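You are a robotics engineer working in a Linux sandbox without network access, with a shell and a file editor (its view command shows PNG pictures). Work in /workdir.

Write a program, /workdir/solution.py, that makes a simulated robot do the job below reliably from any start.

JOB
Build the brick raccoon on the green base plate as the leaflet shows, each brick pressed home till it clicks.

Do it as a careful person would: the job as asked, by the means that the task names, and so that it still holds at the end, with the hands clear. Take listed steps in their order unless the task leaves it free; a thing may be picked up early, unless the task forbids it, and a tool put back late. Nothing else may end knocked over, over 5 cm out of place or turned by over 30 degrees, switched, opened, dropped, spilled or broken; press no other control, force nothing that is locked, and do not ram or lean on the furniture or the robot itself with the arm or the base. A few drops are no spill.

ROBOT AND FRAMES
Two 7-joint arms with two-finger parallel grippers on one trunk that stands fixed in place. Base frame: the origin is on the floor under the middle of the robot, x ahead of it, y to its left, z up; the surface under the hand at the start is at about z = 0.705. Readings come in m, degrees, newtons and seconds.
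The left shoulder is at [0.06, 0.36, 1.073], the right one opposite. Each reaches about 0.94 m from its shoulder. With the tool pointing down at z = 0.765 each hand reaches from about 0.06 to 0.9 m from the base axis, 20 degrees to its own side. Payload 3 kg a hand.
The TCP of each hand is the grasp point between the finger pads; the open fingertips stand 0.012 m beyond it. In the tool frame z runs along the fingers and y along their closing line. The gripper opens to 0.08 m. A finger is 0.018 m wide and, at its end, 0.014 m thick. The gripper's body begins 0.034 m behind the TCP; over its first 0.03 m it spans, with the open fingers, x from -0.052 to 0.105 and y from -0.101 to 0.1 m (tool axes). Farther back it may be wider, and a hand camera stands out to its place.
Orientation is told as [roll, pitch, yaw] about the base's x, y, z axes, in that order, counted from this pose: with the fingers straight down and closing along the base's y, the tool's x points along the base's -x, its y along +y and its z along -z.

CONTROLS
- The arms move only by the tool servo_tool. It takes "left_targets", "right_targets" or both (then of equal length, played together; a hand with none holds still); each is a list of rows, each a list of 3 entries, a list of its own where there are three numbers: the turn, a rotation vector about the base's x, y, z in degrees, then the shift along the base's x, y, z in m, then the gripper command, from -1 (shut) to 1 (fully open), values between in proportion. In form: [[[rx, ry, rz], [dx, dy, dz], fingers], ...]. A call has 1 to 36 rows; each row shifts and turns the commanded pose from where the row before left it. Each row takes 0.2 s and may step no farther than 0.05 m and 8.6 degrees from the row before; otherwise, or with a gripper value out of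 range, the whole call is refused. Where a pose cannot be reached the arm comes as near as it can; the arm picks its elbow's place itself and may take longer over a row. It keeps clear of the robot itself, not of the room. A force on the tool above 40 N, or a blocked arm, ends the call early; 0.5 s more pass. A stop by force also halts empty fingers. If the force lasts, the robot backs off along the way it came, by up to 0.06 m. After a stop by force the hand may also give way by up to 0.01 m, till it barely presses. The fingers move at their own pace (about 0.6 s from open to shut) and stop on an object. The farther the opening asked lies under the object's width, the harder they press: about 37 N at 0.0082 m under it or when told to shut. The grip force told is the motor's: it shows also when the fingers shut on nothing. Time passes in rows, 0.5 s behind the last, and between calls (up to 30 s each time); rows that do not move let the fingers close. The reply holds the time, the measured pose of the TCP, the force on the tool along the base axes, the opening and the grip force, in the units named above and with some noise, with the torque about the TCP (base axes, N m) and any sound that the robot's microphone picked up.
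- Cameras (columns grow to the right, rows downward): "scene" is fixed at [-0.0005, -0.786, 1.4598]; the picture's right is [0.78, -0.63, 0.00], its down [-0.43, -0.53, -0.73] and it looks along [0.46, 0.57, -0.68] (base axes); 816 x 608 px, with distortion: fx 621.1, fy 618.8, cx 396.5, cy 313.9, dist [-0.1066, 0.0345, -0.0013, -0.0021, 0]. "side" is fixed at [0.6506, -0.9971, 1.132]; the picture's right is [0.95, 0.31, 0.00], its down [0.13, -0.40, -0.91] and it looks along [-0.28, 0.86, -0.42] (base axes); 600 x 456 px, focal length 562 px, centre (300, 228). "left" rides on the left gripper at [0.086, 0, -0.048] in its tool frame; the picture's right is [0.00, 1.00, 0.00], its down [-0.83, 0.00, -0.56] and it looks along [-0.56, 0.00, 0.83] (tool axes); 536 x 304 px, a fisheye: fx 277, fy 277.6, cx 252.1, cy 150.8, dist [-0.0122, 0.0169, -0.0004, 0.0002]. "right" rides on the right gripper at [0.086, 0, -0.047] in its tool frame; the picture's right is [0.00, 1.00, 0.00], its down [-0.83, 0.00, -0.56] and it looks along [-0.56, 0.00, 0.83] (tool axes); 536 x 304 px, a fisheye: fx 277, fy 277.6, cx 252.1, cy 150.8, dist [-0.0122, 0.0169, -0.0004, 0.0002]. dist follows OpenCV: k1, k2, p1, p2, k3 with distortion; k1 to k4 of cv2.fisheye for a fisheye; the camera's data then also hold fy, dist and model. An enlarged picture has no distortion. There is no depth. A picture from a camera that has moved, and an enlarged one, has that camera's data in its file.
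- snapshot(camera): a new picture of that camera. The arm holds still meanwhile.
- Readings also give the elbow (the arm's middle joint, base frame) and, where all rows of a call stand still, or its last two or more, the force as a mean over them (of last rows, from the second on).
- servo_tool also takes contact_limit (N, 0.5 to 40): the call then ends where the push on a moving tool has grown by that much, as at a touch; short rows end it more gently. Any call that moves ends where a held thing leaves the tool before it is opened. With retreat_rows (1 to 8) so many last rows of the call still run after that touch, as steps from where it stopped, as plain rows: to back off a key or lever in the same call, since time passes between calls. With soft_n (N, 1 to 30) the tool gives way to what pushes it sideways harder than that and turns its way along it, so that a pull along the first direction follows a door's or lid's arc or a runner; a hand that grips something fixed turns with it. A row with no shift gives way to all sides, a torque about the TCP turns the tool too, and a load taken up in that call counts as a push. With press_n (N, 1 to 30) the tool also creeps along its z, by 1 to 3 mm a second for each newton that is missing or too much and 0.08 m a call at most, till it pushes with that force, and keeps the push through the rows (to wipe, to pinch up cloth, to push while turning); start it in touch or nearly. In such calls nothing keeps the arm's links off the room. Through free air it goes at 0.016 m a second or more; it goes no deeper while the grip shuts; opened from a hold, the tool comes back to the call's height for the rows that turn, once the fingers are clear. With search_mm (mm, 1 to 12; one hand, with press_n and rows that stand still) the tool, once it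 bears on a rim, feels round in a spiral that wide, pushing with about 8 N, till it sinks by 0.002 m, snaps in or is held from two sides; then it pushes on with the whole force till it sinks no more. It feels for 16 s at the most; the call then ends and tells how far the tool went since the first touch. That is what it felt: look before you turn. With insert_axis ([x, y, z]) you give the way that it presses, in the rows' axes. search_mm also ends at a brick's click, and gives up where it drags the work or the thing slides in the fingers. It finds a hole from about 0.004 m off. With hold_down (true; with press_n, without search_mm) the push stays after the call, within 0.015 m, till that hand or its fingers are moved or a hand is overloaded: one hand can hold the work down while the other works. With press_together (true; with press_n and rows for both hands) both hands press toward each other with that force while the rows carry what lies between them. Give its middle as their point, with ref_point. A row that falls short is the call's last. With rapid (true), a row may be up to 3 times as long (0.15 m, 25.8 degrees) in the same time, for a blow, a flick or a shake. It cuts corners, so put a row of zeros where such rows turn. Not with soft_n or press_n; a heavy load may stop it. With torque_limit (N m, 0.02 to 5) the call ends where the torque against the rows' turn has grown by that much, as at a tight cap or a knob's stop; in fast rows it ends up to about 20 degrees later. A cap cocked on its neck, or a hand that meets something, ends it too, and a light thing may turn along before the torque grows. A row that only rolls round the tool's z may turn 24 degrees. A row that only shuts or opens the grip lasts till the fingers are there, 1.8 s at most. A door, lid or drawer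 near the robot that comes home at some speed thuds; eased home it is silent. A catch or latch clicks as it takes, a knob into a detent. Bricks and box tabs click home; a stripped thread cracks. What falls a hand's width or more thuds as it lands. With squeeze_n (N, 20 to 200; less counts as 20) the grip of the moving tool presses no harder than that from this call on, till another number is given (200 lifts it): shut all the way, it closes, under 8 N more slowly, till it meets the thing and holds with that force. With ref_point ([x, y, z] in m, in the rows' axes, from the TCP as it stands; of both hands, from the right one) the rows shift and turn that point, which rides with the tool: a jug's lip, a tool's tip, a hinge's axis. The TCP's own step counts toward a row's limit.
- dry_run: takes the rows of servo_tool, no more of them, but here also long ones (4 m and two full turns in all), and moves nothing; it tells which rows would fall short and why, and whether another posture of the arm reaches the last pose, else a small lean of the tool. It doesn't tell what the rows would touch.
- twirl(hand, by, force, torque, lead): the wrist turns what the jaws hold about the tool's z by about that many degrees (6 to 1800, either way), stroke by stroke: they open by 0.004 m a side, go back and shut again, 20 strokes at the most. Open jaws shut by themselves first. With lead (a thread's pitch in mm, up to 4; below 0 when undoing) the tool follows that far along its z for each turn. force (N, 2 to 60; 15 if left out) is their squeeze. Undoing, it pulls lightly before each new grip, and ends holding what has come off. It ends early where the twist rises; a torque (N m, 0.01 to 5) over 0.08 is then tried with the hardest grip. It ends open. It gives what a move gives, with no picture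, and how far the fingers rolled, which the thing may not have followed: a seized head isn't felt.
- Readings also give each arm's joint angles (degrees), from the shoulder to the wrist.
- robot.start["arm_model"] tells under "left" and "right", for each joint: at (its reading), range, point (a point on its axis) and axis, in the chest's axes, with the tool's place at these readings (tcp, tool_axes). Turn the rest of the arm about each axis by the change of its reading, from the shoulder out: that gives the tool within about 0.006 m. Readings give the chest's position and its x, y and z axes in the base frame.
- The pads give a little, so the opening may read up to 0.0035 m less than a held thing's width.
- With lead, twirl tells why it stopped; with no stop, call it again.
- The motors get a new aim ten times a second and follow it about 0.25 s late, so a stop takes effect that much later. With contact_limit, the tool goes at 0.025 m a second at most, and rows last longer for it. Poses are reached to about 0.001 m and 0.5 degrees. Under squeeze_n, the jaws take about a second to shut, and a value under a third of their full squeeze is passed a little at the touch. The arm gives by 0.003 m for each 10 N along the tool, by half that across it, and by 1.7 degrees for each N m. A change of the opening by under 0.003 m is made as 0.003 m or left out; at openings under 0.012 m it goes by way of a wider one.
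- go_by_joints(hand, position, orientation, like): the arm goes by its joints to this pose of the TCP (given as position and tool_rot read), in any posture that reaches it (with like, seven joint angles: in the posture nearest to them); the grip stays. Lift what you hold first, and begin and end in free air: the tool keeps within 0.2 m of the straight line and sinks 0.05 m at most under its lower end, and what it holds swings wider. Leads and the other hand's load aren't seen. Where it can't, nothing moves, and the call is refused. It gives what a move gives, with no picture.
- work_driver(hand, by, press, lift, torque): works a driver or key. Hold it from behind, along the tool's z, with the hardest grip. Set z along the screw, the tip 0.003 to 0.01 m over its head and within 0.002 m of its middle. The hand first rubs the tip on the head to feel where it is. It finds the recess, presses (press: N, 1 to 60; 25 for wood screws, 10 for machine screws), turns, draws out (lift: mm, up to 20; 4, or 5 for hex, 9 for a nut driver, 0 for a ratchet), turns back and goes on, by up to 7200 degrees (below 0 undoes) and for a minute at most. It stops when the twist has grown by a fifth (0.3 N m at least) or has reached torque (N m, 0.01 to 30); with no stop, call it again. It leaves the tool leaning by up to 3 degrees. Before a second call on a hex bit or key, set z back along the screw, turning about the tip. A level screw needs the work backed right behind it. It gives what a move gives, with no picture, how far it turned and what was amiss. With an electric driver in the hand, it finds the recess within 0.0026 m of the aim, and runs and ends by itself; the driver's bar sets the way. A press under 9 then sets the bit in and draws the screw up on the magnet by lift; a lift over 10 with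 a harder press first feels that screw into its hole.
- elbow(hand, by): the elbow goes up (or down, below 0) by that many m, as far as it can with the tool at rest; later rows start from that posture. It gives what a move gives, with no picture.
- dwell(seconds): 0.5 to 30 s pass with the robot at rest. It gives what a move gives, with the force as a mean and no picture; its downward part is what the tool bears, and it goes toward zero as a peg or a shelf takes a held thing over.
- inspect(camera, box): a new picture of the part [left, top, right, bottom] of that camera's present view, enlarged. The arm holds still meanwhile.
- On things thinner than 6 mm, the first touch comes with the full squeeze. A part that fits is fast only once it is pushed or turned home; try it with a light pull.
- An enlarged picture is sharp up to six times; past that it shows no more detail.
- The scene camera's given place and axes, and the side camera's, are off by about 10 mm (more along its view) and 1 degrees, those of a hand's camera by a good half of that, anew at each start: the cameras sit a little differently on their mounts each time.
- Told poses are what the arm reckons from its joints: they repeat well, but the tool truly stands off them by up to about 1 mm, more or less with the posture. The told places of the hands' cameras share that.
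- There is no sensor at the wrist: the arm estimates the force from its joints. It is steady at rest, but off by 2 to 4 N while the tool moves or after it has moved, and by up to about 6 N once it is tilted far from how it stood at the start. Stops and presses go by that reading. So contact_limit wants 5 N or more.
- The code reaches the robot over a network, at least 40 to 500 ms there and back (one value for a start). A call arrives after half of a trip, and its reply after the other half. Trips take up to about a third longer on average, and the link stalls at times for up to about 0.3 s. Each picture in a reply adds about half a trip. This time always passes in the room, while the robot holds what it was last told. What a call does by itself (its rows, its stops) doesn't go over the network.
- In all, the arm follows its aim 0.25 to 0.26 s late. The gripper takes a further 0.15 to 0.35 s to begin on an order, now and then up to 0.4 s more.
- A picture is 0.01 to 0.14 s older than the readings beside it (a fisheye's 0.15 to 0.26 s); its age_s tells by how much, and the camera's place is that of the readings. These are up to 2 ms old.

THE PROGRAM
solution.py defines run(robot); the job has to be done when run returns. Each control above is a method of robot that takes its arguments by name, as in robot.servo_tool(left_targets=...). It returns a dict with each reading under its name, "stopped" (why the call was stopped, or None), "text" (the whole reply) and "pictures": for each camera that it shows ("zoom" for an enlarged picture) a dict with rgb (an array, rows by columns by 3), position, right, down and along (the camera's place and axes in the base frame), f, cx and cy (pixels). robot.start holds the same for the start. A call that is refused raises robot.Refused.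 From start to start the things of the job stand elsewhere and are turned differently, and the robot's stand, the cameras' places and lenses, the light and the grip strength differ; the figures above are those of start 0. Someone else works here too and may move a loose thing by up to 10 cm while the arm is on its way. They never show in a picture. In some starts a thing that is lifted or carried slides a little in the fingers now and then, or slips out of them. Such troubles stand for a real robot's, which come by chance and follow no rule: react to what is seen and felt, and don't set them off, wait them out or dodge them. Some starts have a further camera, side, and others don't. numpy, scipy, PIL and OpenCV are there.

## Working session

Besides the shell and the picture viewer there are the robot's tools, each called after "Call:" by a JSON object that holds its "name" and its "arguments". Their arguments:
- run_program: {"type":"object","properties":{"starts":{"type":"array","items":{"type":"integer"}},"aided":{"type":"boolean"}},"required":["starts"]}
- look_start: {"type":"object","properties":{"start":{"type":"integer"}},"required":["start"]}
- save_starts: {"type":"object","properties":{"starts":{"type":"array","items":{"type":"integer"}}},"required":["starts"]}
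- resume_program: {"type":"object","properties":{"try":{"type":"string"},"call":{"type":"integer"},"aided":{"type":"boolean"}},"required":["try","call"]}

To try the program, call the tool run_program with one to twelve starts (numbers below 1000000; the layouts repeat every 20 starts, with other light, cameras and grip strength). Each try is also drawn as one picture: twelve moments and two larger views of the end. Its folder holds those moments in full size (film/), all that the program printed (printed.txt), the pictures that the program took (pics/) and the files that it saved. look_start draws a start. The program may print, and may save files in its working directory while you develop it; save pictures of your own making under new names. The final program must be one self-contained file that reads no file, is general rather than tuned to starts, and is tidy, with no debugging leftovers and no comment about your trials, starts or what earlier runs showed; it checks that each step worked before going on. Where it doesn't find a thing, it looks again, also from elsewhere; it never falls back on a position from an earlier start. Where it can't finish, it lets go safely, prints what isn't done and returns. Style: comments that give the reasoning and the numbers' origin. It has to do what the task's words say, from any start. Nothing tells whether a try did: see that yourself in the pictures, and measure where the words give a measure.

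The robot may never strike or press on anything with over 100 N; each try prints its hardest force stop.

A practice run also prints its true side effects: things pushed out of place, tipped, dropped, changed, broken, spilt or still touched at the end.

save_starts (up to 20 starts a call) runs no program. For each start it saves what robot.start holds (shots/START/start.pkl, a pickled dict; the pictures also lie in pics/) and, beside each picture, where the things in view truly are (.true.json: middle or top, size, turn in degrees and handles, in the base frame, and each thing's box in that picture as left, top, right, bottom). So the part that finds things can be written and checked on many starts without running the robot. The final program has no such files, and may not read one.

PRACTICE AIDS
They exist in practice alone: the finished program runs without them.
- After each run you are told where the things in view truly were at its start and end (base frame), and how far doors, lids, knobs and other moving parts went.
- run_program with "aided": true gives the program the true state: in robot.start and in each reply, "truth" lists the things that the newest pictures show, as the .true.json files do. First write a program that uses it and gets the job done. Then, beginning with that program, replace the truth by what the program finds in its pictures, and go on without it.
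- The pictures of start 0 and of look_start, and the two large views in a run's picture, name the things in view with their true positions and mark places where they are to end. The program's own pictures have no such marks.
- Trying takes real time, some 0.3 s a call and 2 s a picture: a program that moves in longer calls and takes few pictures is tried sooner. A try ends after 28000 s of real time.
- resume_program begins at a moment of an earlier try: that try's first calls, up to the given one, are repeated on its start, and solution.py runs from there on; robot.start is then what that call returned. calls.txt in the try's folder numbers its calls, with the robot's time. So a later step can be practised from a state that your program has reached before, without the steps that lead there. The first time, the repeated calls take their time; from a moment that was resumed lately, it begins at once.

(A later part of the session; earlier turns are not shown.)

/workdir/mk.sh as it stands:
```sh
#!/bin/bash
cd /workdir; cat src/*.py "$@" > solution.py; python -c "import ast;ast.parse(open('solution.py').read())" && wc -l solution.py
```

```bash
cd /workdir && cut -c1-240 runs/065_start351/log.txt
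```

```text
[36 0s] == FILL step 2: black 2x3 at stud -3
[36 0s] PLAN step 2: black 2x3 at stud -3 -> ('right', 'black', '2x3', '(0.6897 -0.2530 0.7094 y89.0)', 'grip', [0.0, 0.0, 19.5], 'open 41', 'cost 0.0', 'slot') cpu 0.1
[38 73s]   notice [('black', '2x3', 0.87, 0.24)] patches 1 missing [] cpu 1.1
[38 73s] PLAN step 2: black 2x3 at stud -3 -> ('right', 'black', '2x3', '(0.6896 -0.2529 0.7092 y89.1)', 'grip', [0.0, 0.0, 19.5], 'open 41', 'cost 0.0', 'slot') cpu 0.0
[41 79s]   pick True w 0.0305
[43 82s]   held q 0.80 [-0.21  0.08 -0.32] mm rot [-0.   -0.    0.01] cpu 0.1
[43 82s]   track {} ('q 0.83', '(0.7095 0.0103 0.7051 y32.0)', 'tilt', [0.05, -0.0], 'last 0.83') cpu 0.1
[44 85s]   servo right 3 {'contact_limit': 8} pos [0.6741, -0.0219, 0.744] F [-1.0, 0.0, -0.3] w 0.0275 stopped in row 3 (right hand): the force on the tool changed by as much as was asked; the commanded pose now lies on the row's line, as 
[47 91s]   track {} ('q 0.82', '(0.7099 0.0103 0.7043 y31.9)', 'tilt', [0.04, -0.02], 'last 0.82') cpu 1.0
[47 91s]   notice [('grey', '2x2', 0.82, 0.75)] patches 4 missing [('black', '2x3')] cpu 4.0
[55 113s] STUDY [ 0.668 -0.016  0.727] [('black', '2x3', 0.77, [0.6745, -0.0218, 0.7227], 'down', [-0.01, -0.12, -0.99], 'STRAY')] missing [] cpu 3
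[55 113s] SEARCH done, missing []
[55 113s] LOST handled
[56 113s]   track {} ('q 0.77', '(0.7102 0.0098 0.7047 y31.9)', 'tilt', [0.03, 0.04], 'last 0.48') cpu 0.3
[63 129s]   PRESS True taken None at (-0.6 0.0) 2.8|4 2.7|10 2.6|13 0.4|13 0.1|16 0.1|1 drift (-0.9 1.4)
[64 130s]   THUMB step 2: black 2x3 at stud -3 True
[65 130s]   track {} ('q 0.79', '(0.7126 0.0112 0.7052 y31.9)', 'tilt', [-0.11, 0.07], 'last 0.69') cpu 0.2
[65 130s] FELL_INTO True
[65 130s] == FILL step 2: black 2x3 at stud +1
[65 130s] PLAN step 2: black 2x3 at stud +1 -> ('left', 'black', '2x3', '(0.5488 -0.1927 0.7094 y95.6)', 'grip', [0.0, 0.0, 19.5], 'open 54', 'cost 1.3', 'slot') cpu 0.0
[68 142s]   notice [('black', '2x3', 0.82, 0.39)] patches 0 missing [] cpu 0.8
[68 142s] PLAN step 2: black 2x3 at stud +1 -> ('left', 'black', '2x3', '(0.5494 -0.1928 0.7090 y95.5)', 'grip', [0.0, 0.0, 19.5], 'open 54', 'cost 1.3', 'slot') cpu 0.0
[73 151s]   pick False w 0.054
[73 151s] PLAN step 2: black 2x3 at stud +1 -> ('left', 'black', '2x3', '(0.5494 -0.1928 0.7090 y95.5)', 'grip', [0.0, 0.0, 19.5], 'open 54', 'cost 1.3', 'slot') cpu 0.1
[75 153s]   notice [] patches 0 missing [('black', '2x3')] cpu 0.3
[77 160s]   notice [('black', '2x2', 0.77, 0.23), ('black', '2x3', 0.75, 0.23)] patches 5 missing [] cpu 7.3
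[79 174s]    elbow {'hand': 'left', 'by': 0.2} [-12, -27, -8, 149, -4, 57, -17] [0.42, 0.5009, 1.0488] left hand out of reach, approached as far as the arm can: row 1
[85 189s]    elbow {'hand': 'right', 'by': 0.2} [-23, 28, 27, 113, -4, 43, -98] [0.6647, -0.3111, 0.88] right hand out of reach, approached as far as the arm can: row 1
[88 195s]    elbow {'hand': 'right', 'by': 0.2} [2, 38, 15, 76, -9, 75, -175] [0.7352, -0.1963, 0.9696] right hand out of reach, approached as far as the arm can: row 1
[89 195s] STUDY [ 0.642 -0.219  0.719] [('black', '2x3', 0.72, [0.6415, -0.2196, 0.7192], 'down', [-0.0, -0.0, -1.0], 'stands')] missing [] cpu 3
[89 195s] SEARCH done, missing []
[89 195s] PLAN step 2: black 2x3 at stud +1 -> ('right', 'black', '2x3', '(0.6415 -0.2196 0.7096 y-74.9)', 'grip', [0.0, 0.0, 19.5], 'open 57', 'cost 1.4', 'slot') cpu 0.0
[92 208s]   pick True w 0.0465
[94 211s]   held q 0.83 [0.15 0.15 0.32] mm rot [ 0.   -0.   -0.01] cpu 0.2
[94 211s]   track {} ('q 0.85', '(0.7125 0.0112 0.7052 y31.9)', 'tilt', [-0.06, 0.07], 'last 0.68') cpu 0.2
[96 214s]   held q 0.85 [-0.44 -0.07  0.02] mm rot [ 0.   -0.   -0.02] cpu 0.2
[96 214s]   track {} ('q 0.88', '(0.7126 0.0116 0.7052 y31.9)', 'tilt', [-0.19, 0.26], 'last 0.81') cpu 0.1
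[107 227s]   PRESS True taken 2x3 at (-0.5 0.0) 3.1|5 3.0|9 2.8|11 2.7|15 2.3|17 0.0|15 0.0|0 drift (-0.8 -0.4)
[110 229s]   track {} ('q 0.84', '(0.7133 0.0117 0.7050 y31.9)', 'tilt', [-0.02, 0.01], 'last 0.75') cpu 0.2
[110 229s]   finish True joined 2 built 2 DOUBT
[112 236s]    elbow {'hand': 'right', 'by': 0.2} [-1, -28, -18, 149, -10, 58, -13] [0.4193, -0.5001, 1.0495] right hand out of reach, approached as far as the arm can: row 1
```

```bash
cd /workdir && rm -rf /tmp/src_fell && cp -r src /tmp/src_fell && ./mk.sh dev/dbg.py && python -c "import ast;ast.parse(open('solution.py').read())"
```

```text
2442 solution.py
```

Call:
{"name": "run_program", "arguments": {"starts": [360,361,362,363,364,365,366,367,368,369]}}

```text
start 360: the program ran to its end; ended at 1033 s after 553 calls; force stops 0; side effects: none; picture: runs/066_start360/film.png
truly, at the start (base frame, m): green base plate middle [0.493, -0.032, 0.71], turned -173.0 degrees; black two-by-three brick middle [0.528, -0.317, 0.722], turned -102.0 degrees; black two-by-three brick middle [0.343, -0.54, 0.717], turned -131.0 degrees; grey two-by-two brick middle [0.479, 0.221, 0.722], turned 87.0 degrees; grey two-by-six brick middle [0.344, -0.103, 0.717], turned -93.0 degrees; black two-by-two brick middle [0.401, 0.326, 0.722], turned 68.0 degrees; grey two-by-two brick middle [0.537, 0.461, 0.717], turned 53.0 degrees; white two-by-two brick middle [0.534, -0.559, 0.717], turned 149.0 degrees; grey two-by-two brick middle [0.528, -0.422, 0.722], turned -105.0 degrees; grey two-by-two brick middle [0.414, -0.14, 0.717], turned 142.0 degrees; grey two-by-two sloped brick middle [0.457, 0.409, 0.717], turned -2.0 degrees; white two-by-two brick middle [0.439, 0.476, 0.717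], turned -57.0 degrees; grey two-by-two sloped brick middle [0.466, -0.433, 0.722], turned -163.0 degrees; black two-by-two sloped brick middle [0.444, -0.351, 0.722], turned 61.0 degrees; white two-by-six brick middle [0.541, 0.191, 0.722], turned -89.0 degrees; black two-by-two brick middle [0.542, -0.374, 0.722], turned 90.0 degrees
truly, at the end (base frame, m): green base plate middle [0.501, -0.03, 0.71], turned -173.0 degrees; black two-by-three brick middle [0.484, -0.024, 0.723], turned -83.0 degrees; black two-by-three brick middle [0.548, -0.017, 0.723], turned -83.0 degrees; grey two-by-two brick middle [0.438, -0.038, 0.762], turned -173.0 degrees; grey two-by-six brick middle [0.517, -0.028, 0.742], turned 7.0 degrees; black two-by-two brick middle [0.486, -0.032, 0.819], turned -83.0 degrees; grey two-by-two brick middle [0.517, -0.029, 0.819], turned -173.0 degrees; white two-by-two brick middle [0.517, -0.028, 0.761], turned -83.0 degrees; grey two-by-two brick middle [0.485, -0.032, 0.761], turned 7.0 degrees; grey two-by-two brick middle [0.438, -0.038, 0.723], turned -83.0 degrees; grey two-by-two sloped brick middle [0.485, -0.032, 0.781], turned -173.0 degrees; white two-by-two brick middle [0.517, -0.029, 0.781], turned 97.0 degrees; grey two-by-two sloped brick middle [0.549, -0.025, 0.781], turned 7.0 degrees; black two-by-two sloped brick middle [0.438, -0.038, 0.781], turned -173.0 degrees; white two-by-six brick middle [0.517, -0.029, 0.8], turned 7.0 degrees; black two-by-two brick middle [0.549, -0.025, 0.819], turned -83.0 degrees
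The raccoon is built; all its bricks have clicked.

start 361: the program ran to its end; ended at 942 s after 550 calls; force stops 0; side effects: none; picture: runs/066_start361/film.png
truly, at the start (base frame, m): green base plate middle [0.648, 0.028, 0.71], turned -74.0 degrees; black two-by-three brick middle [0.64, -0.253, 0.722], turned -91.0 degrees; black two-by-three brick middle [0.5, -0.054, 0.717], turned 29.0 degrees; grey two-by-two brick middle [0.579, 0.271, 0.722], turned 87.0 degrees; grey two-by-six brick middle [0.487, -0.248, 0.722], turned -90.0 degrees; black two-by-two brick middle [0.632, 0.474, 0.717], turned -161.0 degrees; grey two-by-two brick middle [0.655, 0.396, 0.722], turned 97.0 degrees; white two-by-two brick middle [0.649, -0.406, 0.722], turned -102.0 degrees; grey two-by-two brick middle [0.431, -0.167, 0.717], turned -85.0 degrees; grey two-by-two brick middle [0.585, -0.167, 0.722], turned 165.0 degrees; grey two-by-two sloped brick middle [0.566, 0.41, 0.722], turned -148.0 degrees; white two-by-two brick middle [0.577, 0.21, 0.722], turned 89.0 degrees; grey two-by-two sloped brick middle [0.625, -0.102, 0.717], turned -9.0 degrees; black two-by-two sloped brick middle [0.573, -0.309, 0.722], turned 94.0 degrees; white two-by-six brick middle [0.641, 0.241, 0.722], turned -89.0 degrees; black two-by-two brick middle [0.464, -0.516, 0.717], turned -119.0 degrees
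truly, at the end (base frame, m): green base plate middle [0.654, 0.031, 0.71], turned -75.0 degrees; black two-by-three brick middle [0.658, 0.049, 0.723], turned -165.0 degrees; black two-by-three brick middle [0.674, -0.013, 0.723], turned 15.0 degrees; grey two-by-two brick middle [0.65, 0.047, 0.761], turned 15.0 degrees; grey two-by-six brick middle [0.658, 0.016, 0.838], turned -75.0 degrees; black two-by-two brick middle [0.638, 0.093, 0.742], turned -165.0 degrees; grey two-by-two brick middle [0.638, 0.093, 0.761], turned 105.0 degrees; white two-by-two brick middle [0.658, 0.016, 0.781], turned -75.0 degrees; grey two-by-two brick middle [0.666, -0.015, 0.761], turned 15.0 degrees; grey two-by-two brick middle [0.658, 0.016, 0.819], turned -165.0 degrees; grey two-by-two sloped brick middle [0.666, -0.015, 0.781], turned -75.0 degrees; white two-by-two brick middle [0.658, 0.016, 0.761], turned -75.0 degrees; grey two-by-two sloped brick middle [0.65, 0.047, 0.781], turned 105.0 degrees; black two-by-two sloped brick middle [0.666, -0.015, 0.858], turned 105.0 degrees; white two-by-six brick middle [0.658, 0.016, 0.8], turned -75.0 degrees; black two-by-two brick middle [0.666, -0.015, 0.819], turned -75.0 degrees
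The raccoon is built; all its bricks have clicked.

start 362: the program ran to its end; ended at 947 s after 469 calls; force stops 0; side effects: none; picture: runs/066_start362/film.png
truly, at the start (base frame, m): green base plate middle [0.581, -0.023, 0.71], turned -100.0 degrees; black two-by-three brick middle [0.582, -0.302, 0.722], turned -177.0 degrees; black two-by-three brick middle [0.475, -0.088, 0.717], turned 176.0 degrees; grey two-by-two brick middle [0.529, 0.271, 0.722], turned 87.0 degrees; grey two-by-six brick middle [0.461, -0.214, 0.722], turned 89.0 degrees; black two-by-two brick middle [0.433, 0.484, 0.717], turned 154.0 degrees; grey two-by-two brick middle [0.413, 0.069, 0.717], turned 54.0 degrees; white two-by-two brick middle [0.455, -0.314, 0.722], turned 27.0 degrees; grey two-by-two brick middle [0.605, -0.192, 0.722], turned 39.0 degrees; grey two-by-two brick middle [0.388, -0.037, 0.717], turned 89.0 degrees; grey two-by-two sloped brick middle [0.579, 0.409, 0.722], turned -22.0 degrees; white two-by-two brick middle [0.527, 0.21, 0.722], turned 89.0 degrees; grey two-by-two sloped brick middle [0.476, -0.478, 0.717], turned -108.0 degrees; black two-by-two sloped brick middle [0.523, -0.309, 0.722], turned 94.0 degrees; white two-by-six brick middle [0.592, 0.241, 0.722], turned -89.0 degrees; black two-by-two brick middle [0.576, -0.42, 0.722], turned 0.0 degrees
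truly, at the end (base frame, m): green base plate middle [0.591, -0.022, 0.71], turned -101.0 degrees; black two-by-three brick middle [0.58, -0.036, 0.723], turned 169.0 degrees; black two-by-three brick middle [0.593, 0.026, 0.723], turned -11.0 degrees; grey two-by-two brick middle [0.595, -0.007, 0.819], turned 79.0 degrees; grey two-by-six brick middle [0.594, -0.007, 0.742], turned 79.0 degrees; black two-by-two brick middle [0.601, 0.025, 0.819], turned -12.0 degrees; grey two-by-two brick middle [0.578, -0.085, 0.762], turned 78.0 degrees; white two-by-two brick middle [0.594, -0.007, 0.781], turned -11.0 degrees; grey two-by-two brick middle [0.601, 0.025, 0.761], turned 79.0 degrees; grey two-by-two brick middle [0.588, -0.038, 0.761], turned 169.0 degrees; grey two-by-two sloped brick middle [0.588, -0.038, 0.781], turned -102.0 degrees; white two-by-two brick middle [0.594, -0.007, 0.761], turned -11.0 degrees; grey two-by-two sloped brick middle [0.601, 0.025, 0.781], turned 79.0 degrees; black two-by-two sloped brick middle [0.601, 0.025, 0.858], turned -101.0 degrees; white two-by-six brick middle [0.595, -0.007, 0.8], turned -101.0 degrees; black two-by-two brick middle [0.588, -0.038, 0.819], turned -12.0 degrees
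The raccoon is built; all its bricks have clicked.

start 363: the program ran to its end; ended at 888 s after 548 calls; force stops 0; side effects: none; picture: runs/066_start363/film.png
truly, at the start (base frame, m): green base plate middle [0.691, -0.015, 0.71], turned -140.0 degrees; black two-by-three brick middle [0.66, -0.249, 0.722], turned 86.0 degrees; black two-by-three brick middle [0.536, -0.382, 0.722], turned 31.0 degrees; grey two-by-two brick middle [0.629, 0.271, 0.722], turned 87.0 degrees; grey two-by-six brick middle [0.541, -0.216, 0.722], turned 88.0 degrees; black two-by-two brick middle [0.713, 0.402, 0.722], turned -49.0 degrees; grey two-by-two brick middle [0.559, 0.405, 0.722], turned 12.0 degrees; white two-by-two brick middle [0.603, -0.4, 0.722], turned 83.0 degrees; grey two-by-two brick middle [0.593, -0.196, 0.722], turned -34.0 degrees; grey two-by-two brick middle [0.557, -0.001, 0.717], turned 51.0 degrees; grey two-by-two sloped brick middle [0.654, 0.504, 0.717], turned -163.0 degrees; white two-by-two brick middle [0.527, 0.064, 0.717], turned 20.0 degrees; grey two-by-two sloped brick middle [0.656, -0.189, 0.722], turned -50.0 degrees; black two-by-two sloped brick middle [0.602, -0.312, 0.722], turned 93.0 degrees; white two-by-six brick middle [0.692, 0.241, 0.722], turned -89.0 degrees; black two-by-two brick middle [0.664, -0.388, 0.722], turned -110.0 degrees
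truly, at the end (base frame, m): green base plate middle [0.697, -0.014, 0.71], turned -141.0 degrees; black two-by-three brick middle [0.73, 0.023, 0.723], turned 129.0 degrees; black two-by-three brick middle [0.68, -0.018, 0.723], turned 129.0 degrees; grey two-by-two brick middle [0.735, 0.016, 0.761], turned 39.0 degrees; grey two-by-six brick middle [0.71, -0.004, 0.742], turned 39.0 degrees; black two-by-two brick middle [0.685, -0.024, 0.819], turned 129.0 degrees; grey two-by-two brick middle [0.648, -0.054, 0.761], turned -51.0 degrees; white two-by-two brick middle [0.71, -0.004, 0.781], turned 39.0 degrees; grey two-by-two brick middle [0.685, -0.024, 0.761], turned -51.0 degrees; grey two-by-two brick middle [0.648, -0.054, 0.723], turned 39.0 degrees; grey two-by-two sloped brick middle [0.685, -0.024, 0.781], turned -141.0 degrees; white two-by-two brick middle [0.71, -0.004, 0.761], turned -141.0 degrees; grey two-by-two sloped brick middle [0.735, 0.016, 0.781], turned 39.0 degrees; black two-by-two sloped brick middle [0.685, -0.024, 0.858], turned 39.0 degrees; white two-by-six brick middle [0.71, -0.004, 0.8], turned -141.0 degrees; black two-by-two brick middle [0.648, -0.054, 0.742], turned -141.0 degrees
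The raccoon is built; all its bricks have clicked.

start 364: the program ran to its end; ended at 1074 s after 599 calls; force stops 0; side effects: none; picture: runs/066_start364/film.png
truly, at the start (base frame, m): green base plate middle [0.664, -0.033, 0.71], turned -90.0 degrees; black two-by-three brick middle [0.69, -0.253, 0.722], turned -91.0 degrees; black two-by-three brick middle [0.562, -0.356, 0.722], turned -55.0 degrees; grey two-by-two brick middle [0.643, 0.257, 0.722], turned 87.0 degrees; grey two-by-six brick middle [0.561, -0.214, 0.722], turned 89.0 degrees; black two-by-two brick middle [0.498, 0.471, 0.717], turned -79.0 degrees; grey two-by-two brick middle [0.713, 0.488, 0.717], turned 9.0 degrees; white two-by-two brick middle [0.489, -0.452, 0.717], turned 32.0 degrees; grey two-by-two brick middle [0.685, -0.178, 0.722], turned 106.0 degrees; grey two-by-two brick middle [0.714, -0.399, 0.722], turned 54.0 degrees; grey two-by-two sloped brick middle [0.482, 0.229, 0.717], turned 24.0 degrees; white two-by-two brick middle [0.552, -0.065, 0.717], turned 67.0 degrees; grey two-by-two sloped brick middle [0.639, -0.51, 0.717], turned -28.0 degrees; black two-by-two sloped brick middle [0.621, -0.32, 0.722], turned -99.0 degrees; white two-by-six brick middle [0.706, 0.227, 0.722], turned -89.0 degrees; black two-by-two brick middle [0.692, -0.324, 0.722], turned 90.0 degrees
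truly, at the end (base frame, m): green base plate middle [0.67, -0.034, 0.71], turned -90.0 degrees; black two-by-three brick middle [0.662, 0.014, 0.723], turned -180.0 degrees; black two-by-three brick middle [0.662, -0.05, 0.723], turned -180.0 degrees; grey two-by-two brick middle [0.67, 0.014, 0.761], turned 91.0 degrees; grey two-by-six brick middle [0.67, -0.018, 0.742], turned 90.0 degrees; black two-by-two brick middle [0.67, 0.014, 0.819], turned -179.0 degrees; grey two-by-two brick middle [0.671, -0.098, 0.762], turned -89.0 degrees; white two-by-two brick middle [0.67, -0.018, 0.781], turned 0.0 degrees; grey two-by-two brick middle [0.671, -0.098, 0.723], turned 90.0 degrees; grey two-by-two brick middle [0.67, -0.05, 0.762], turned 90.0 degrees; grey two-by-two sloped brick middle [0.67, 0.014, 0.781], turned 90.0 degrees; white two-by-two brick middle [0.67, -0.018, 0.762], turned 0.0 degrees; grey two-by-two sloped brick middle [0.671, -0.05, 0.781], turned -89.0 degrees; black two-by-two sloped brick middle [0.671, -0.098, 0.781], turned -89.0 degrees; white two-by-six brick middle [0.67, -0.018, 0.8], turned -89.0 degrees; black two-by-two brick middle [0.671, -0.05, 0.819], turned -179.0 degrees
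The raccoon is built; all its bricks have clicked.

start 365: the program ran to its end; ended at 903 s after 536 calls; force stops 0; side effects: none; picture: runs/066_start365/film.png
truly, at the start (base frame, m): green base plate middle [0.543, -0.053, 0.71], turned -156.0 degrees; black two-by-three brick middle [0.54, -0.303, 0.722], turned -91.0 degrees; black two-by-three brick middle [0.414, -0.369, 0.722], turned 91.0 degrees; grey two-by-two brick middle [0.479, 0.221, 0.722], turned 87.0 degrees; grey two-by-six brick middle [0.375, -0.011, 0.717], turned 120.0 degrees; black two-by-two brick middle [0.454, 0.471, 0.717], turned -123.0 degrees; grey two-by-two brick middle [0.393, 0.443, 0.717], turned -52.0 degrees; white two-by-two brick middle [0.433, -0.553, 0.717], turned 10.0 degrees; grey two-by-two brick middle [0.472, -0.231, 0.722], turned -87.0 degrees; grey two-by-two brick middle [0.397, -0.141, 0.717], turned 149.0 degrees; grey two-by-two sloped brick middle [0.47, 0.343, 0.722], turned 135.0 degrees; white two-by-two brick middle [0.558, 0.273, 0.722], turned -103.0 degrees; grey two-by-two sloped brick middle [0.536, -0.461, 0.722], turned 48.0 degrees; black two-by-two sloped brick middle [0.473, -0.359, 0.722], turned 94.0 degrees; white two-by-six brick middle [0.542, 0.191, 0.722], turned -89.0 degrees; black two-by-two brick middle [0.502, -0.167, 0.717], turned 50.0 degrees
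truly, at the end (base frame, m): green base plate middle [0.553, -0.056, 0.71], turned -157.0 degrees; black two-by-three brick middle [0.594, -0.029, 0.723], turned -67.0 degrees; black two-by-three brick middle [0.535, -0.055, 0.723], turned 113.0 degrees; grey two-by-two brick middle [0.494, -0.081, 0.762], turned 24.0 degrees; grey two-by-six brick middle [0.568, -0.049, 0.742], turned 24.0 degrees; black two-by-two brick middle [0.598, -0.037, 0.819], turned 23.0 degrees; grey two-by-two brick middle [0.568, -0.05, 0.819], turned 113.0 degrees; white two-by-two brick middle [0.568, -0.049, 0.762], turned 23.0 degrees; grey two-by-two brick middle [0.597, -0.037, 0.762], turned -157.0 degrees; grey two-by-two brick middle [0.494, -0.081, 0.723], turned 24.0 degrees; grey two-by-two sloped brick middle [0.597, -0.037, 0.781], turned 23.0 degrees; white two-by-two brick middle [0.568, -0.049, 0.781], turned 24.0 degrees; grey two-by-two sloped brick middle [0.539, -0.062, 0.781], turned -156.0 degrees; black two-by-two sloped brick middle [0.539, -0.063, 0.858], turned 24.0 degrees; white two-by-six brick middle [0.568, -0.05, 0.8], turned 23.0 degrees; black two-by-two brick middle [0.539, -0.062, 0.819], turned 23.0 degrees
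The raccoon is built; all its bricks have clicked.

start 366: the program ran to its end; ended at 881 s after 520 calls; force stops 0; side effects: none; picture: runs/066_start366/film.png
truly, at the start (base frame, m): green base plate middle [0.512, 0.011, 0.71], turned -95.0 degrees; black two-by-three brick middle [0.54, -0.253, 0.722], turned -91.0 degrees; black two-by-three brick middle [0.414, -0.319, 0.722], turned 91.0 degrees; grey two-by-two brick middle [0.479, 0.271, 0.722], turned 87.0 degrees; grey two-by-six brick middle [0.411, -0.214, 0.722], turned 89.0 degrees; black two-by-two brick middle [0.547, 0.333, 0.722], turned -91.0 degrees; grey two-by-two brick middle [0.554, 0.508, 0.717], turned -92.0 degrees; white two-by-two brick middle [0.396, -0.106, 0.717], turned -4.0 degrees; grey two-by-two brick middle [0.547, -0.111, 0.717], turned -117.0 degrees; grey two-by-two brick middle [0.401, -0.018, 0.717], turned -20.0 degrees; grey two-by-two sloped brick middle [0.396, 0.518, 0.717], turned -77.0 degrees; white two-by-two brick middle [0.394, 0.04, 0.717], turned 109.0 degrees; grey two-by-two sloped brick middle [0.57, -0.39, 0.722], turned 23.0 degrees; black two-by-two sloped brick middle [0.513, -0.317, 0.722], turned 6.0 degrees; white two-by-six brick middle [0.542, 0.241, 0.722], turned -89.0 degrees; black two-by-two brick middle [0.476, -0.395, 0.722], turned -100.0 degrees
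truly, at the end (base frame, m): green base plate middle [0.52, 0.012, 0.71], turned -96.0 degrees; black two-by-three brick middle [0.523, -0.036, 0.723], turned -6.0 degrees; black two-by-three brick middle [0.53, 0.027, 0.723], turned 174.0 degrees; grey two-by-two brick middle [0.522, 0.028, 0.762], turned 84.0 degrees; grey two-by-six brick middle [0.518, -0.004, 0.742], turned 84.0 degrees; black two-by-two brick middle [0.527, 0.076, 0.742], turned -96.0 degrees; grey two-by-two brick middle [0.527, 0.076, 0.762], turned 174.0 degrees; white two-by-two brick middle [0.519, -0.004, 0.781], turned 84.0 degrees; grey two-by-two brick middle [0.515, -0.036, 0.762], turned -96.0 degrees; grey two-by-two brick middle [0.527, 0.076, 0.723], turned 84.0 degrees; grey two-by-two sloped brick middle [0.515, -0.036, 0.781], turned -96.0 degrees; white two-by-two brick middle [0.519, -0.004, 0.762], turned -96.0 degrees; grey two-by-two sloped brick middle [0.522, 0.028, 0.781], turned 84.0 degrees; black two-by-two sloped brick middle [0.527, 0.076, 0.781], turned 84.0 degrees; white two-by-six brick middle [0.519, -0.004, 0.8], turned -96.0 degrees; black two-by-two brick middle [0.516, -0.036, 0.819], turned -96.0 degrees
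The raccoon is built; all its bricks have clicked.

start 367: the program ran to its end; ended at 918 s after 531 calls; force stops 0; side effects: none; picture: runs/066_start367/film.png
truly, at the start (base frame, m): green base plate middle [0.656, 0.107, 0.71], turned -10.0 degrees; black two-by-three brick middle [0.628, -0.2, 0.722], turned 140.0 degrees; black two-by-three brick middle [0.481, -0.215, 0.722], turned 102.0 degrees; grey two-by-two brick middle [0.579, 0.371, 0.722], turned 87.0 degrees; grey two-by-six brick middle [0.538, -0.077, 0.722], turned 178.0 degrees; black two-by-two brick middle [0.649, 0.633, 0.717], turned 177.0 degrees; grey two-by-two brick middle [0.488, 0.599, 0.717], turned -152.0 degrees; white two-by-two brick middle [0.665, -0.298, 0.722], turned 176.0 degrees; grey two-by-two brick middle [0.436, 0.061, 0.717], turned 147.0 degrees; grey two-by-two brick middle [0.648, 0.006, 0.717], turned 21.0 degrees; grey two-by-two sloped brick middle [0.496, 0.519, 0.722], turned -176.0 degrees; white two-by-two brick middle [0.431, 0.434, 0.717], turned 79.0 degrees; grey two-by-two sloped brick middle [0.432, -0.284, 0.717], turned 113.0 degrees; black two-by-two sloped brick middle [0.557, -0.242, 0.722], turned -77.0 degrees; white two-by-six brick middle [0.642, 0.341, 0.722], turned -89.0 degrees; black two-by-two brick middle [0.499, 0.119, 0.717], turned -122.0 degrees
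truly, at the end (base frame, m): green base plate middle [0.667, 0.101, 0.71], turned -12.0 degrees; black two-by-three brick middle [0.653, 0.112, 0.723], turned 78.0 degrees; black two-by-three brick middle [0.716, 0.099, 0.723], turned -102.0 degrees; grey two-by-two brick middle [0.683, 0.097, 0.819], turned 168.0 degrees; grey two-by-six brick middle [0.683, 0.097, 0.838], turned -12.0 degrees; black two-by-two brick middle [0.714, 0.09, 0.819], turned 168.0 degrees; grey two-by-two brick middle [0.605, 0.114, 0.762], turned 168.0 degrees; white two-by-two brick middle [0.683, 0.097, 0.781], turned -102.0 degrees; grey two-by-two brick middle [0.652, 0.104, 0.762], turned -102.0 degrees; grey two-by-two brick middle [0.605, 0.114, 0.723], turned -12.0 degrees; grey two-by-two sloped brick middle [0.714, 0.091, 0.781], turned -12.0 degrees; white two-by-two brick middle [0.683, 0.097, 0.762], turned -12.0 degrees; grey two-by-two sloped brick middle [0.652, 0.104, 0.781], turned 168.0 degrees; black two-by-two sloped brick middle [0.652, 0.103, 0.858], turned -12.0 degrees; white two-by-six brick middle [0.683, 0.097, 0.8], turned -12.0 degrees; black two-by-two brick middle [0.605, 0.114, 0.742], turned -12.0 degrees
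The raccoon is built; all its bricks have clicked.

start 368: the program ran to its end; ended at 1057 s after 539 calls; force stops 0; side effects: none; picture: runs/066_start368/film.png
truly, at the start (base frame, m): green base plate middle [0.511, 0.062, 0.71], turned -76.0 degrees; black two-by-three brick middle [0.54, -0.203, 0.722], turned -91.0 degrees; black two-by-three brick middle [0.403, -0.137, 0.722], turned 178.0 degrees; grey two-by-two brick middle [0.479, 0.321, 0.722], turned 87.0 degrees; grey two-by-six brick middle [0.383, 0.001, 0.717], turned 60.0 degrees; black two-by-two brick middle [0.336, 0.267, 0.717], turned -151.0 degrees; grey two-by-two brick middle [0.474, 0.565, 0.717], turned 56.0 degrees; white two-by-two brick middle [0.426, -0.352, 0.722], turned -23.0 degrees; grey two-by-two brick middle [0.547, -0.064, 0.717], turned 64.0 degrees; grey two-by-two brick middle [0.399, -0.475, 0.717], turned -121.0 degrees; grey two-by-two sloped brick middle [0.478, 0.249, 0.722], turned -157.0 degrees; white two-by-two brick middle [0.358, 0.1, 0.717], turned 121.0 degrees; grey two-by-two sloped brick middle [0.335, -0.193, 0.717], turned -86.0 degrees; black two-by-two sloped brick middle [0.473, -0.259, 0.722], turned 94.0 degrees; white two-by-six brick middle [0.541, 0.291, 0.722], turned -89.0 degrees; black two-by-two brick middle [0.542, -0.274, 0.722], turned 90.0 degrees
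truly, at the end (base frame, m): green base plate middle [0.516, 0.062, 0.71], turned -76.0 degrees; black two-by-three brick middle [0.513, 0.044, 0.723], turned -166.0 degrees; black two-by-three brick middle [0.497, 0.106, 0.723], turned -166.0 degrees; grey two-by-two brick middle [0.532, 0.0, 0.723], turned 104.0 degrees; grey two-by-six brick middle [0.513, 0.077, 0.742], turned 104.0 degrees; black two-by-two brick middle [0.521, 0.046, 0.819], turned -166.0 degrees; grey two-by-two brick middle [0.521, 0.046, 0.761], turned -76.0 degrees; white two-by-two brick middle [0.513, 0.077, 0.781], turned -76.0 degrees; grey two-by-two brick middle [0.513, 0.077, 0.819], turned -76.0 degrees; grey two-by-two brick middle [0.532, 0.0, 0.761], turned -76.0 degrees; grey two-by-two sloped brick middle [0.505, 0.108, 0.781], turned 104.0 degrees; white two-by-two brick middle [0.513, 0.077, 0.761], turned 104.0 degrees; grey two-by-two sloped brick middle [0.521, 0.046, 0.781], turned -76.0 degrees; black two-by-two sloped brick middle [0.521, 0.046, 0.858], turned 104.0 degrees; white two-by-six brick middle [0.513, 0.077, 0.8], turned -76.0 degrees; black two-by-two brick middle [0.532, 0.0, 0.742], turned -166.0 degrees
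The raccoon is built; all its bricks have clicked.

start 369: the program ran to its end; ended at 1196 s after 556 calls; force stops 0; side effects: none; picture: runs/066_start369/film.png
truly, at the start (base frame, m): green base plate middle [0.679, 0.081, 0.71], turned -11.0 degrees; black two-by-three brick middle [0.74, -0.203, 0.722], turned -91.0 degrees; black two-by-three brick middle [0.688, -0.346, 0.722], turned -65.0 degrees; grey two-by-two brick middle [0.679, 0.321, 0.722], turned 87.0 degrees; grey two-by-six brick middle [0.719, -0.127, 0.722], turned 0.0 degrees; black two-by-two brick middle [0.677, 0.448, 0.722], turned -148.0 degrees; grey two-by-two brick middle [0.727, 0.542, 0.717], turned -76.0 degrees; white two-by-two brick middle [0.752, -0.348, 0.722], turned 123.0 degrees; grey two-by-two brick middle [0.604, -0.042, 0.717], turned 1.0 degrees; grey two-by-two brick middle [0.715, -0.043, 0.717], turned 46.0 degrees; grey two-by-two sloped brick middle [0.614, 0.451, 0.722], turned 90.0 degrees; white two-by-two brick middle [0.553, 0.041, 0.717], turned 106.0 degrees; grey two-by-two sloped brick middle [0.538, -0.296, 0.717], turned 90.0 degrees; black two-by-two sloped brick middle [0.693, -0.269, 0.722], turned 158.0 degrees; white two-by-six brick middle [0.743, 0.304, 0.722], turned 80.0 degrees; black two-by-two brick middle [0.547, -0.016, 0.717], turned -90.0 degrees
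truly, at the end (base frame, m): green base plate middle [0.686, 0.076, 0.71], turned -11.0 degrees; black two-by-three brick middle [0.672, 0.086, 0.723], turned -101.0 degrees; black two-by-three brick middle [0.735, 0.075, 0.723], turned 79.0 degrees; grey two-by-two brick middle [0.623, 0.087, 0.762], turned 169.0 degrees; grey two-by-six brick middle [0.702, 0.073, 0.838], turned 169.0 degrees; black two-by-two brick middle [0.733, 0.067, 0.819], turned -101.0 degrees; grey two-by-two brick middle [0.702, 0.073, 0.819], turned 169.0 degrees; white two-by-two brick middle [0.702, 0.073, 0.781], turned -11.0 degrees; grey two-by-two brick middle [0.623, 0.087, 0.723], turned -11.0 degrees; grey two-by-two brick middle [0.67, 0.078, 0.762], turned 169.0 degrees; grey two-by-two sloped brick middle [0.733, 0.067, 0.781], turned -11.0 degrees; white two-by-two brick middle [0.702, 0.073, 0.761], turned -11.0 degrees; grey two-by-two sloped brick middle [0.67, 0.078, 0.781], turned 169.0 degrees; black two-by-two sloped brick middle [0.623, 0.088, 0.781], turned 169.0 degrees; white two-by-six brick middle [0.702, 0.073, 0.8], turned 169.0 degrees; black two-by-two brick middle [0.623, 0.087, 0.742], turned -11.0 degrees
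The raccoon is built; all its bricks have clicked.
```

```bash
cd /workdir && python dev/sum.py 066 | cut -c1-200 | head -50; cp runs/066_start369/film.png view/a.png
```

```text
== 066_start360 fills 20 clicks 20 blocked 2 taken-noclick 2 shifts 2 elbow 18 | The raccoon is built; all its bricks have clicked.
    [108 222s] FOUND building (0.4946 -0.0317 0.7050 y-173.5)
    [150 299s] PRESS False taken 2x2 at (0.3 -0.1) 3.5|8 3.4|16 3.4|20 3.3|24 2.6|25 2.2|25 2.0|24 1.5|22 1.5|6 1.5|2 drift (0.3 -0.3)
    [166 321s] THUMB step 3: black 2x2 at stud +4 False
    [173 330s] THUMB step 3: black 2x2 at stud +4 True
    [175 336s] FOUND building (0.4943 -0.0333 0.7050 y-172.9)
    [295 567s] held q 0.53 [ 0.05 0.51 -0.93] mm rot [0. 0. 0.] cpu 0.2
    [366 696s] PRESS False taken slope at (-0.0 -0.7) 3.8|9 3.7|16 3.7|22 3.6|25 3.2|25 2.8|25 2.1|24 1.6|21 0.9|0 0.9|-0 drift (-0.5 -0.1)
    [382 718s] THUMB step 5: black slope at stud +4 True
== 066_start361 fills 20 clicks 20 blocked 0 taken-noclick 4 shifts 1 elbow 10 | The raccoon is built; all its bricks have clicked.
    [276 500s] servo right 2 {'contact_limit': 8} pos [0.5879, -0.0745, 0.7201] F [-1.0, -1.1, 2.8] w 0.0312 stopped in row 2 (right hand): the force on the tool changed by as much as was asked; the c
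    [402 717s] PRESS False taken 2x2 at (0.2 -0.6) 4.3|8 4.3|12 4.2|14 3.8|17 3.8|21 3.6|24 3.3|24 2.0|23 -1.1|20 -1.8|24 -2.0|2 -2.0|2 drift (-0.7 -0.2)
    [412 730s] THUMB step 7: black 2x2 at stud +1 True
    [443 779s] servo right 6 {} pos [0.6595, 0.0162, 0.8407] F [1.0, -2.9, 19.3] w 0.0316 heard: pop
    [444 781s] servo right 6 {} pos [0.6606, 0.0164, 0.8405] F [-2.7, -5.5, 20.7] w 0.0316 heard: pop, pop
    [449 787s] finish True joined -2 built 18 DOUBT
    [466 812s] PRESS False taken None at (0.0 -0.4) 0.1|0 -0.6|4 -0.6|6 -0.6|11 -0.6|14 -0.6|17 -0.6|21 -0.6|25 -0.6|28 -0.6|32 -0.4|31 -0.5|32 -0.5|32 -0.6|32 -0.4|3 -0.4|1 drift (0.8 -0.0)
    [485 837s] PRESS False taken None at (0.1 -0.0) 0.1|1 -0.5|3 -0.5|6 -0.5|11 -0.5|14 -0.6|18 -0.5|21 -0.6|24 -0.5|28 -0.5|32 -0.3|34 -0.6|33 -0.6|32 -0.5|31 -0.1|1 -0.1|1 drift (0.7 0.9)
    [503 862s] PRESS False taken None at (0.4 -0.3) -0.1|2 -0.5|4 -0.5|9 -0.8|13 -0.8|16 -0.7|18 -0.7|21 -0.7|26 -0.7|30 -0.4|29 -0.5|31 -0.4|28 -0.4|27 -0.5|2 -0.5|1 drift (0.2 -0.3)
    [505 863s] THUMB step 8: grey 2x6 at stud -1 False
    [505 863s] THUMB step 6: white 2x6 at stud -1 False
    [505 863s] THUMB step 3: grey 2x6 at stud -1 False
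    [505 863s] THUMB step 2: black 2x3 at stud +1 False
    [505 863s] THUMB step 2: black 2x3 at stud -3 False
    [505 863s] THUMB step 7: black 2x2 at stud +1 False
    [505 863s] THUMB step 7: black 2x2 at stud -3 False
    [505 863s] THUMB step 7: grey 2x2 at stud -1 False
    [505 863s] THUMB step 5: black slope at stud +4 False
    [505 863s] THUMB step 5: grey slope at stud +1 False
    [505 863s] THUMB step 5: grey slope at stud -3 False
    [505 863s] THUMB step 5: white 2x2 at stud -1 False
    [505 863s] THUMB step 4: grey 2x2 at stud +4 False
    [505 863s] THUMB step 4: grey 2x2 at stud +1 False
    [505 863s] THUMB step 4: grey 2x2 at stud -3 False
    [505 863s] THUMB step 4: white 2x2 at stud -1 False
    [505 863s] THUMB step 3: black 2x2 at stud +4 False
    [505 863s] THUMB step 2: grey 2x2 at stud +4 False
    [505 863s] FIRM done 1 ['pop', 'pop', 'pop', 'click'] -> 0
== 066_start362 fills 20 clicks 20 blocked 2 taken-noclick 0 shifts 0 elbow 8 | The raccoon is built; all its bricks have clicked.
    [346 690s] held q 0.90 [ 0.19 -0.25 3.66] mm rot [-0. -0. 0.] cpu 0.3
== 066_start363 fills 20 clicks 20 blocked 0 taken-noclick 3 shifts 1 elbow 8 | The raccoon is built; all its bricks have clicked.
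    [108 200s] FOUND building (0.6914 -0.0162 0.7046 y-140.2)
    [440 736s] servo left 6 {} pos [0.7115, -0.0045, 0.8457] F [-1.9, 0.2, 21.4] w 0.0309 heard: pop
    [445 741s] finish True joined 0 built 18 DOUBT
    [463 766s] PRESS False taken None at (0.9 0.2) 0.3|0 0.3|3 0.3|6 0.3|9 0.3|12 0.3|15 0.3|18 0.3|23 0.3|26 0.3|29 0.3|32 0.1|32 0.5|34 0.4|32 0.2|32 0.6|1 0.7|-1 drift (0.9 -1.7)
    [482 790s] PRESS False taken None at (0.4 -0.2) 0.5|0 0.3|4 0.3|9 0.3|12 0.3|14 0.3|17 0.3|20 0.4|24 0.4|27 0.4|30 0.2|29 0.6|29 0.6|28 0.5|29 0.7|2 0.7|0 drift (-0.9 -1.1)
    [502 815s] PRESS False taken None at (0.4 -0.0) 0.4|-1 0.3|1 0.3|4 0.3|8 0.3|12 0.3|15 0.3|18 0.3|20 0.3|26 0.3|28 0.3|31 0.5|31 0.4|32 0.3|32 0.2|33 0.7|-1 1.6|-1 drift (-0.7 -2.2)
    [504 816s] THUMB step 8: grey 2x6 at stud -1 False
    [504 816s] THUMB step 6: white 2x6 at stud -1 False
    [504 816s] THUMB step 3: grey 2x6 at stud -1 False
```

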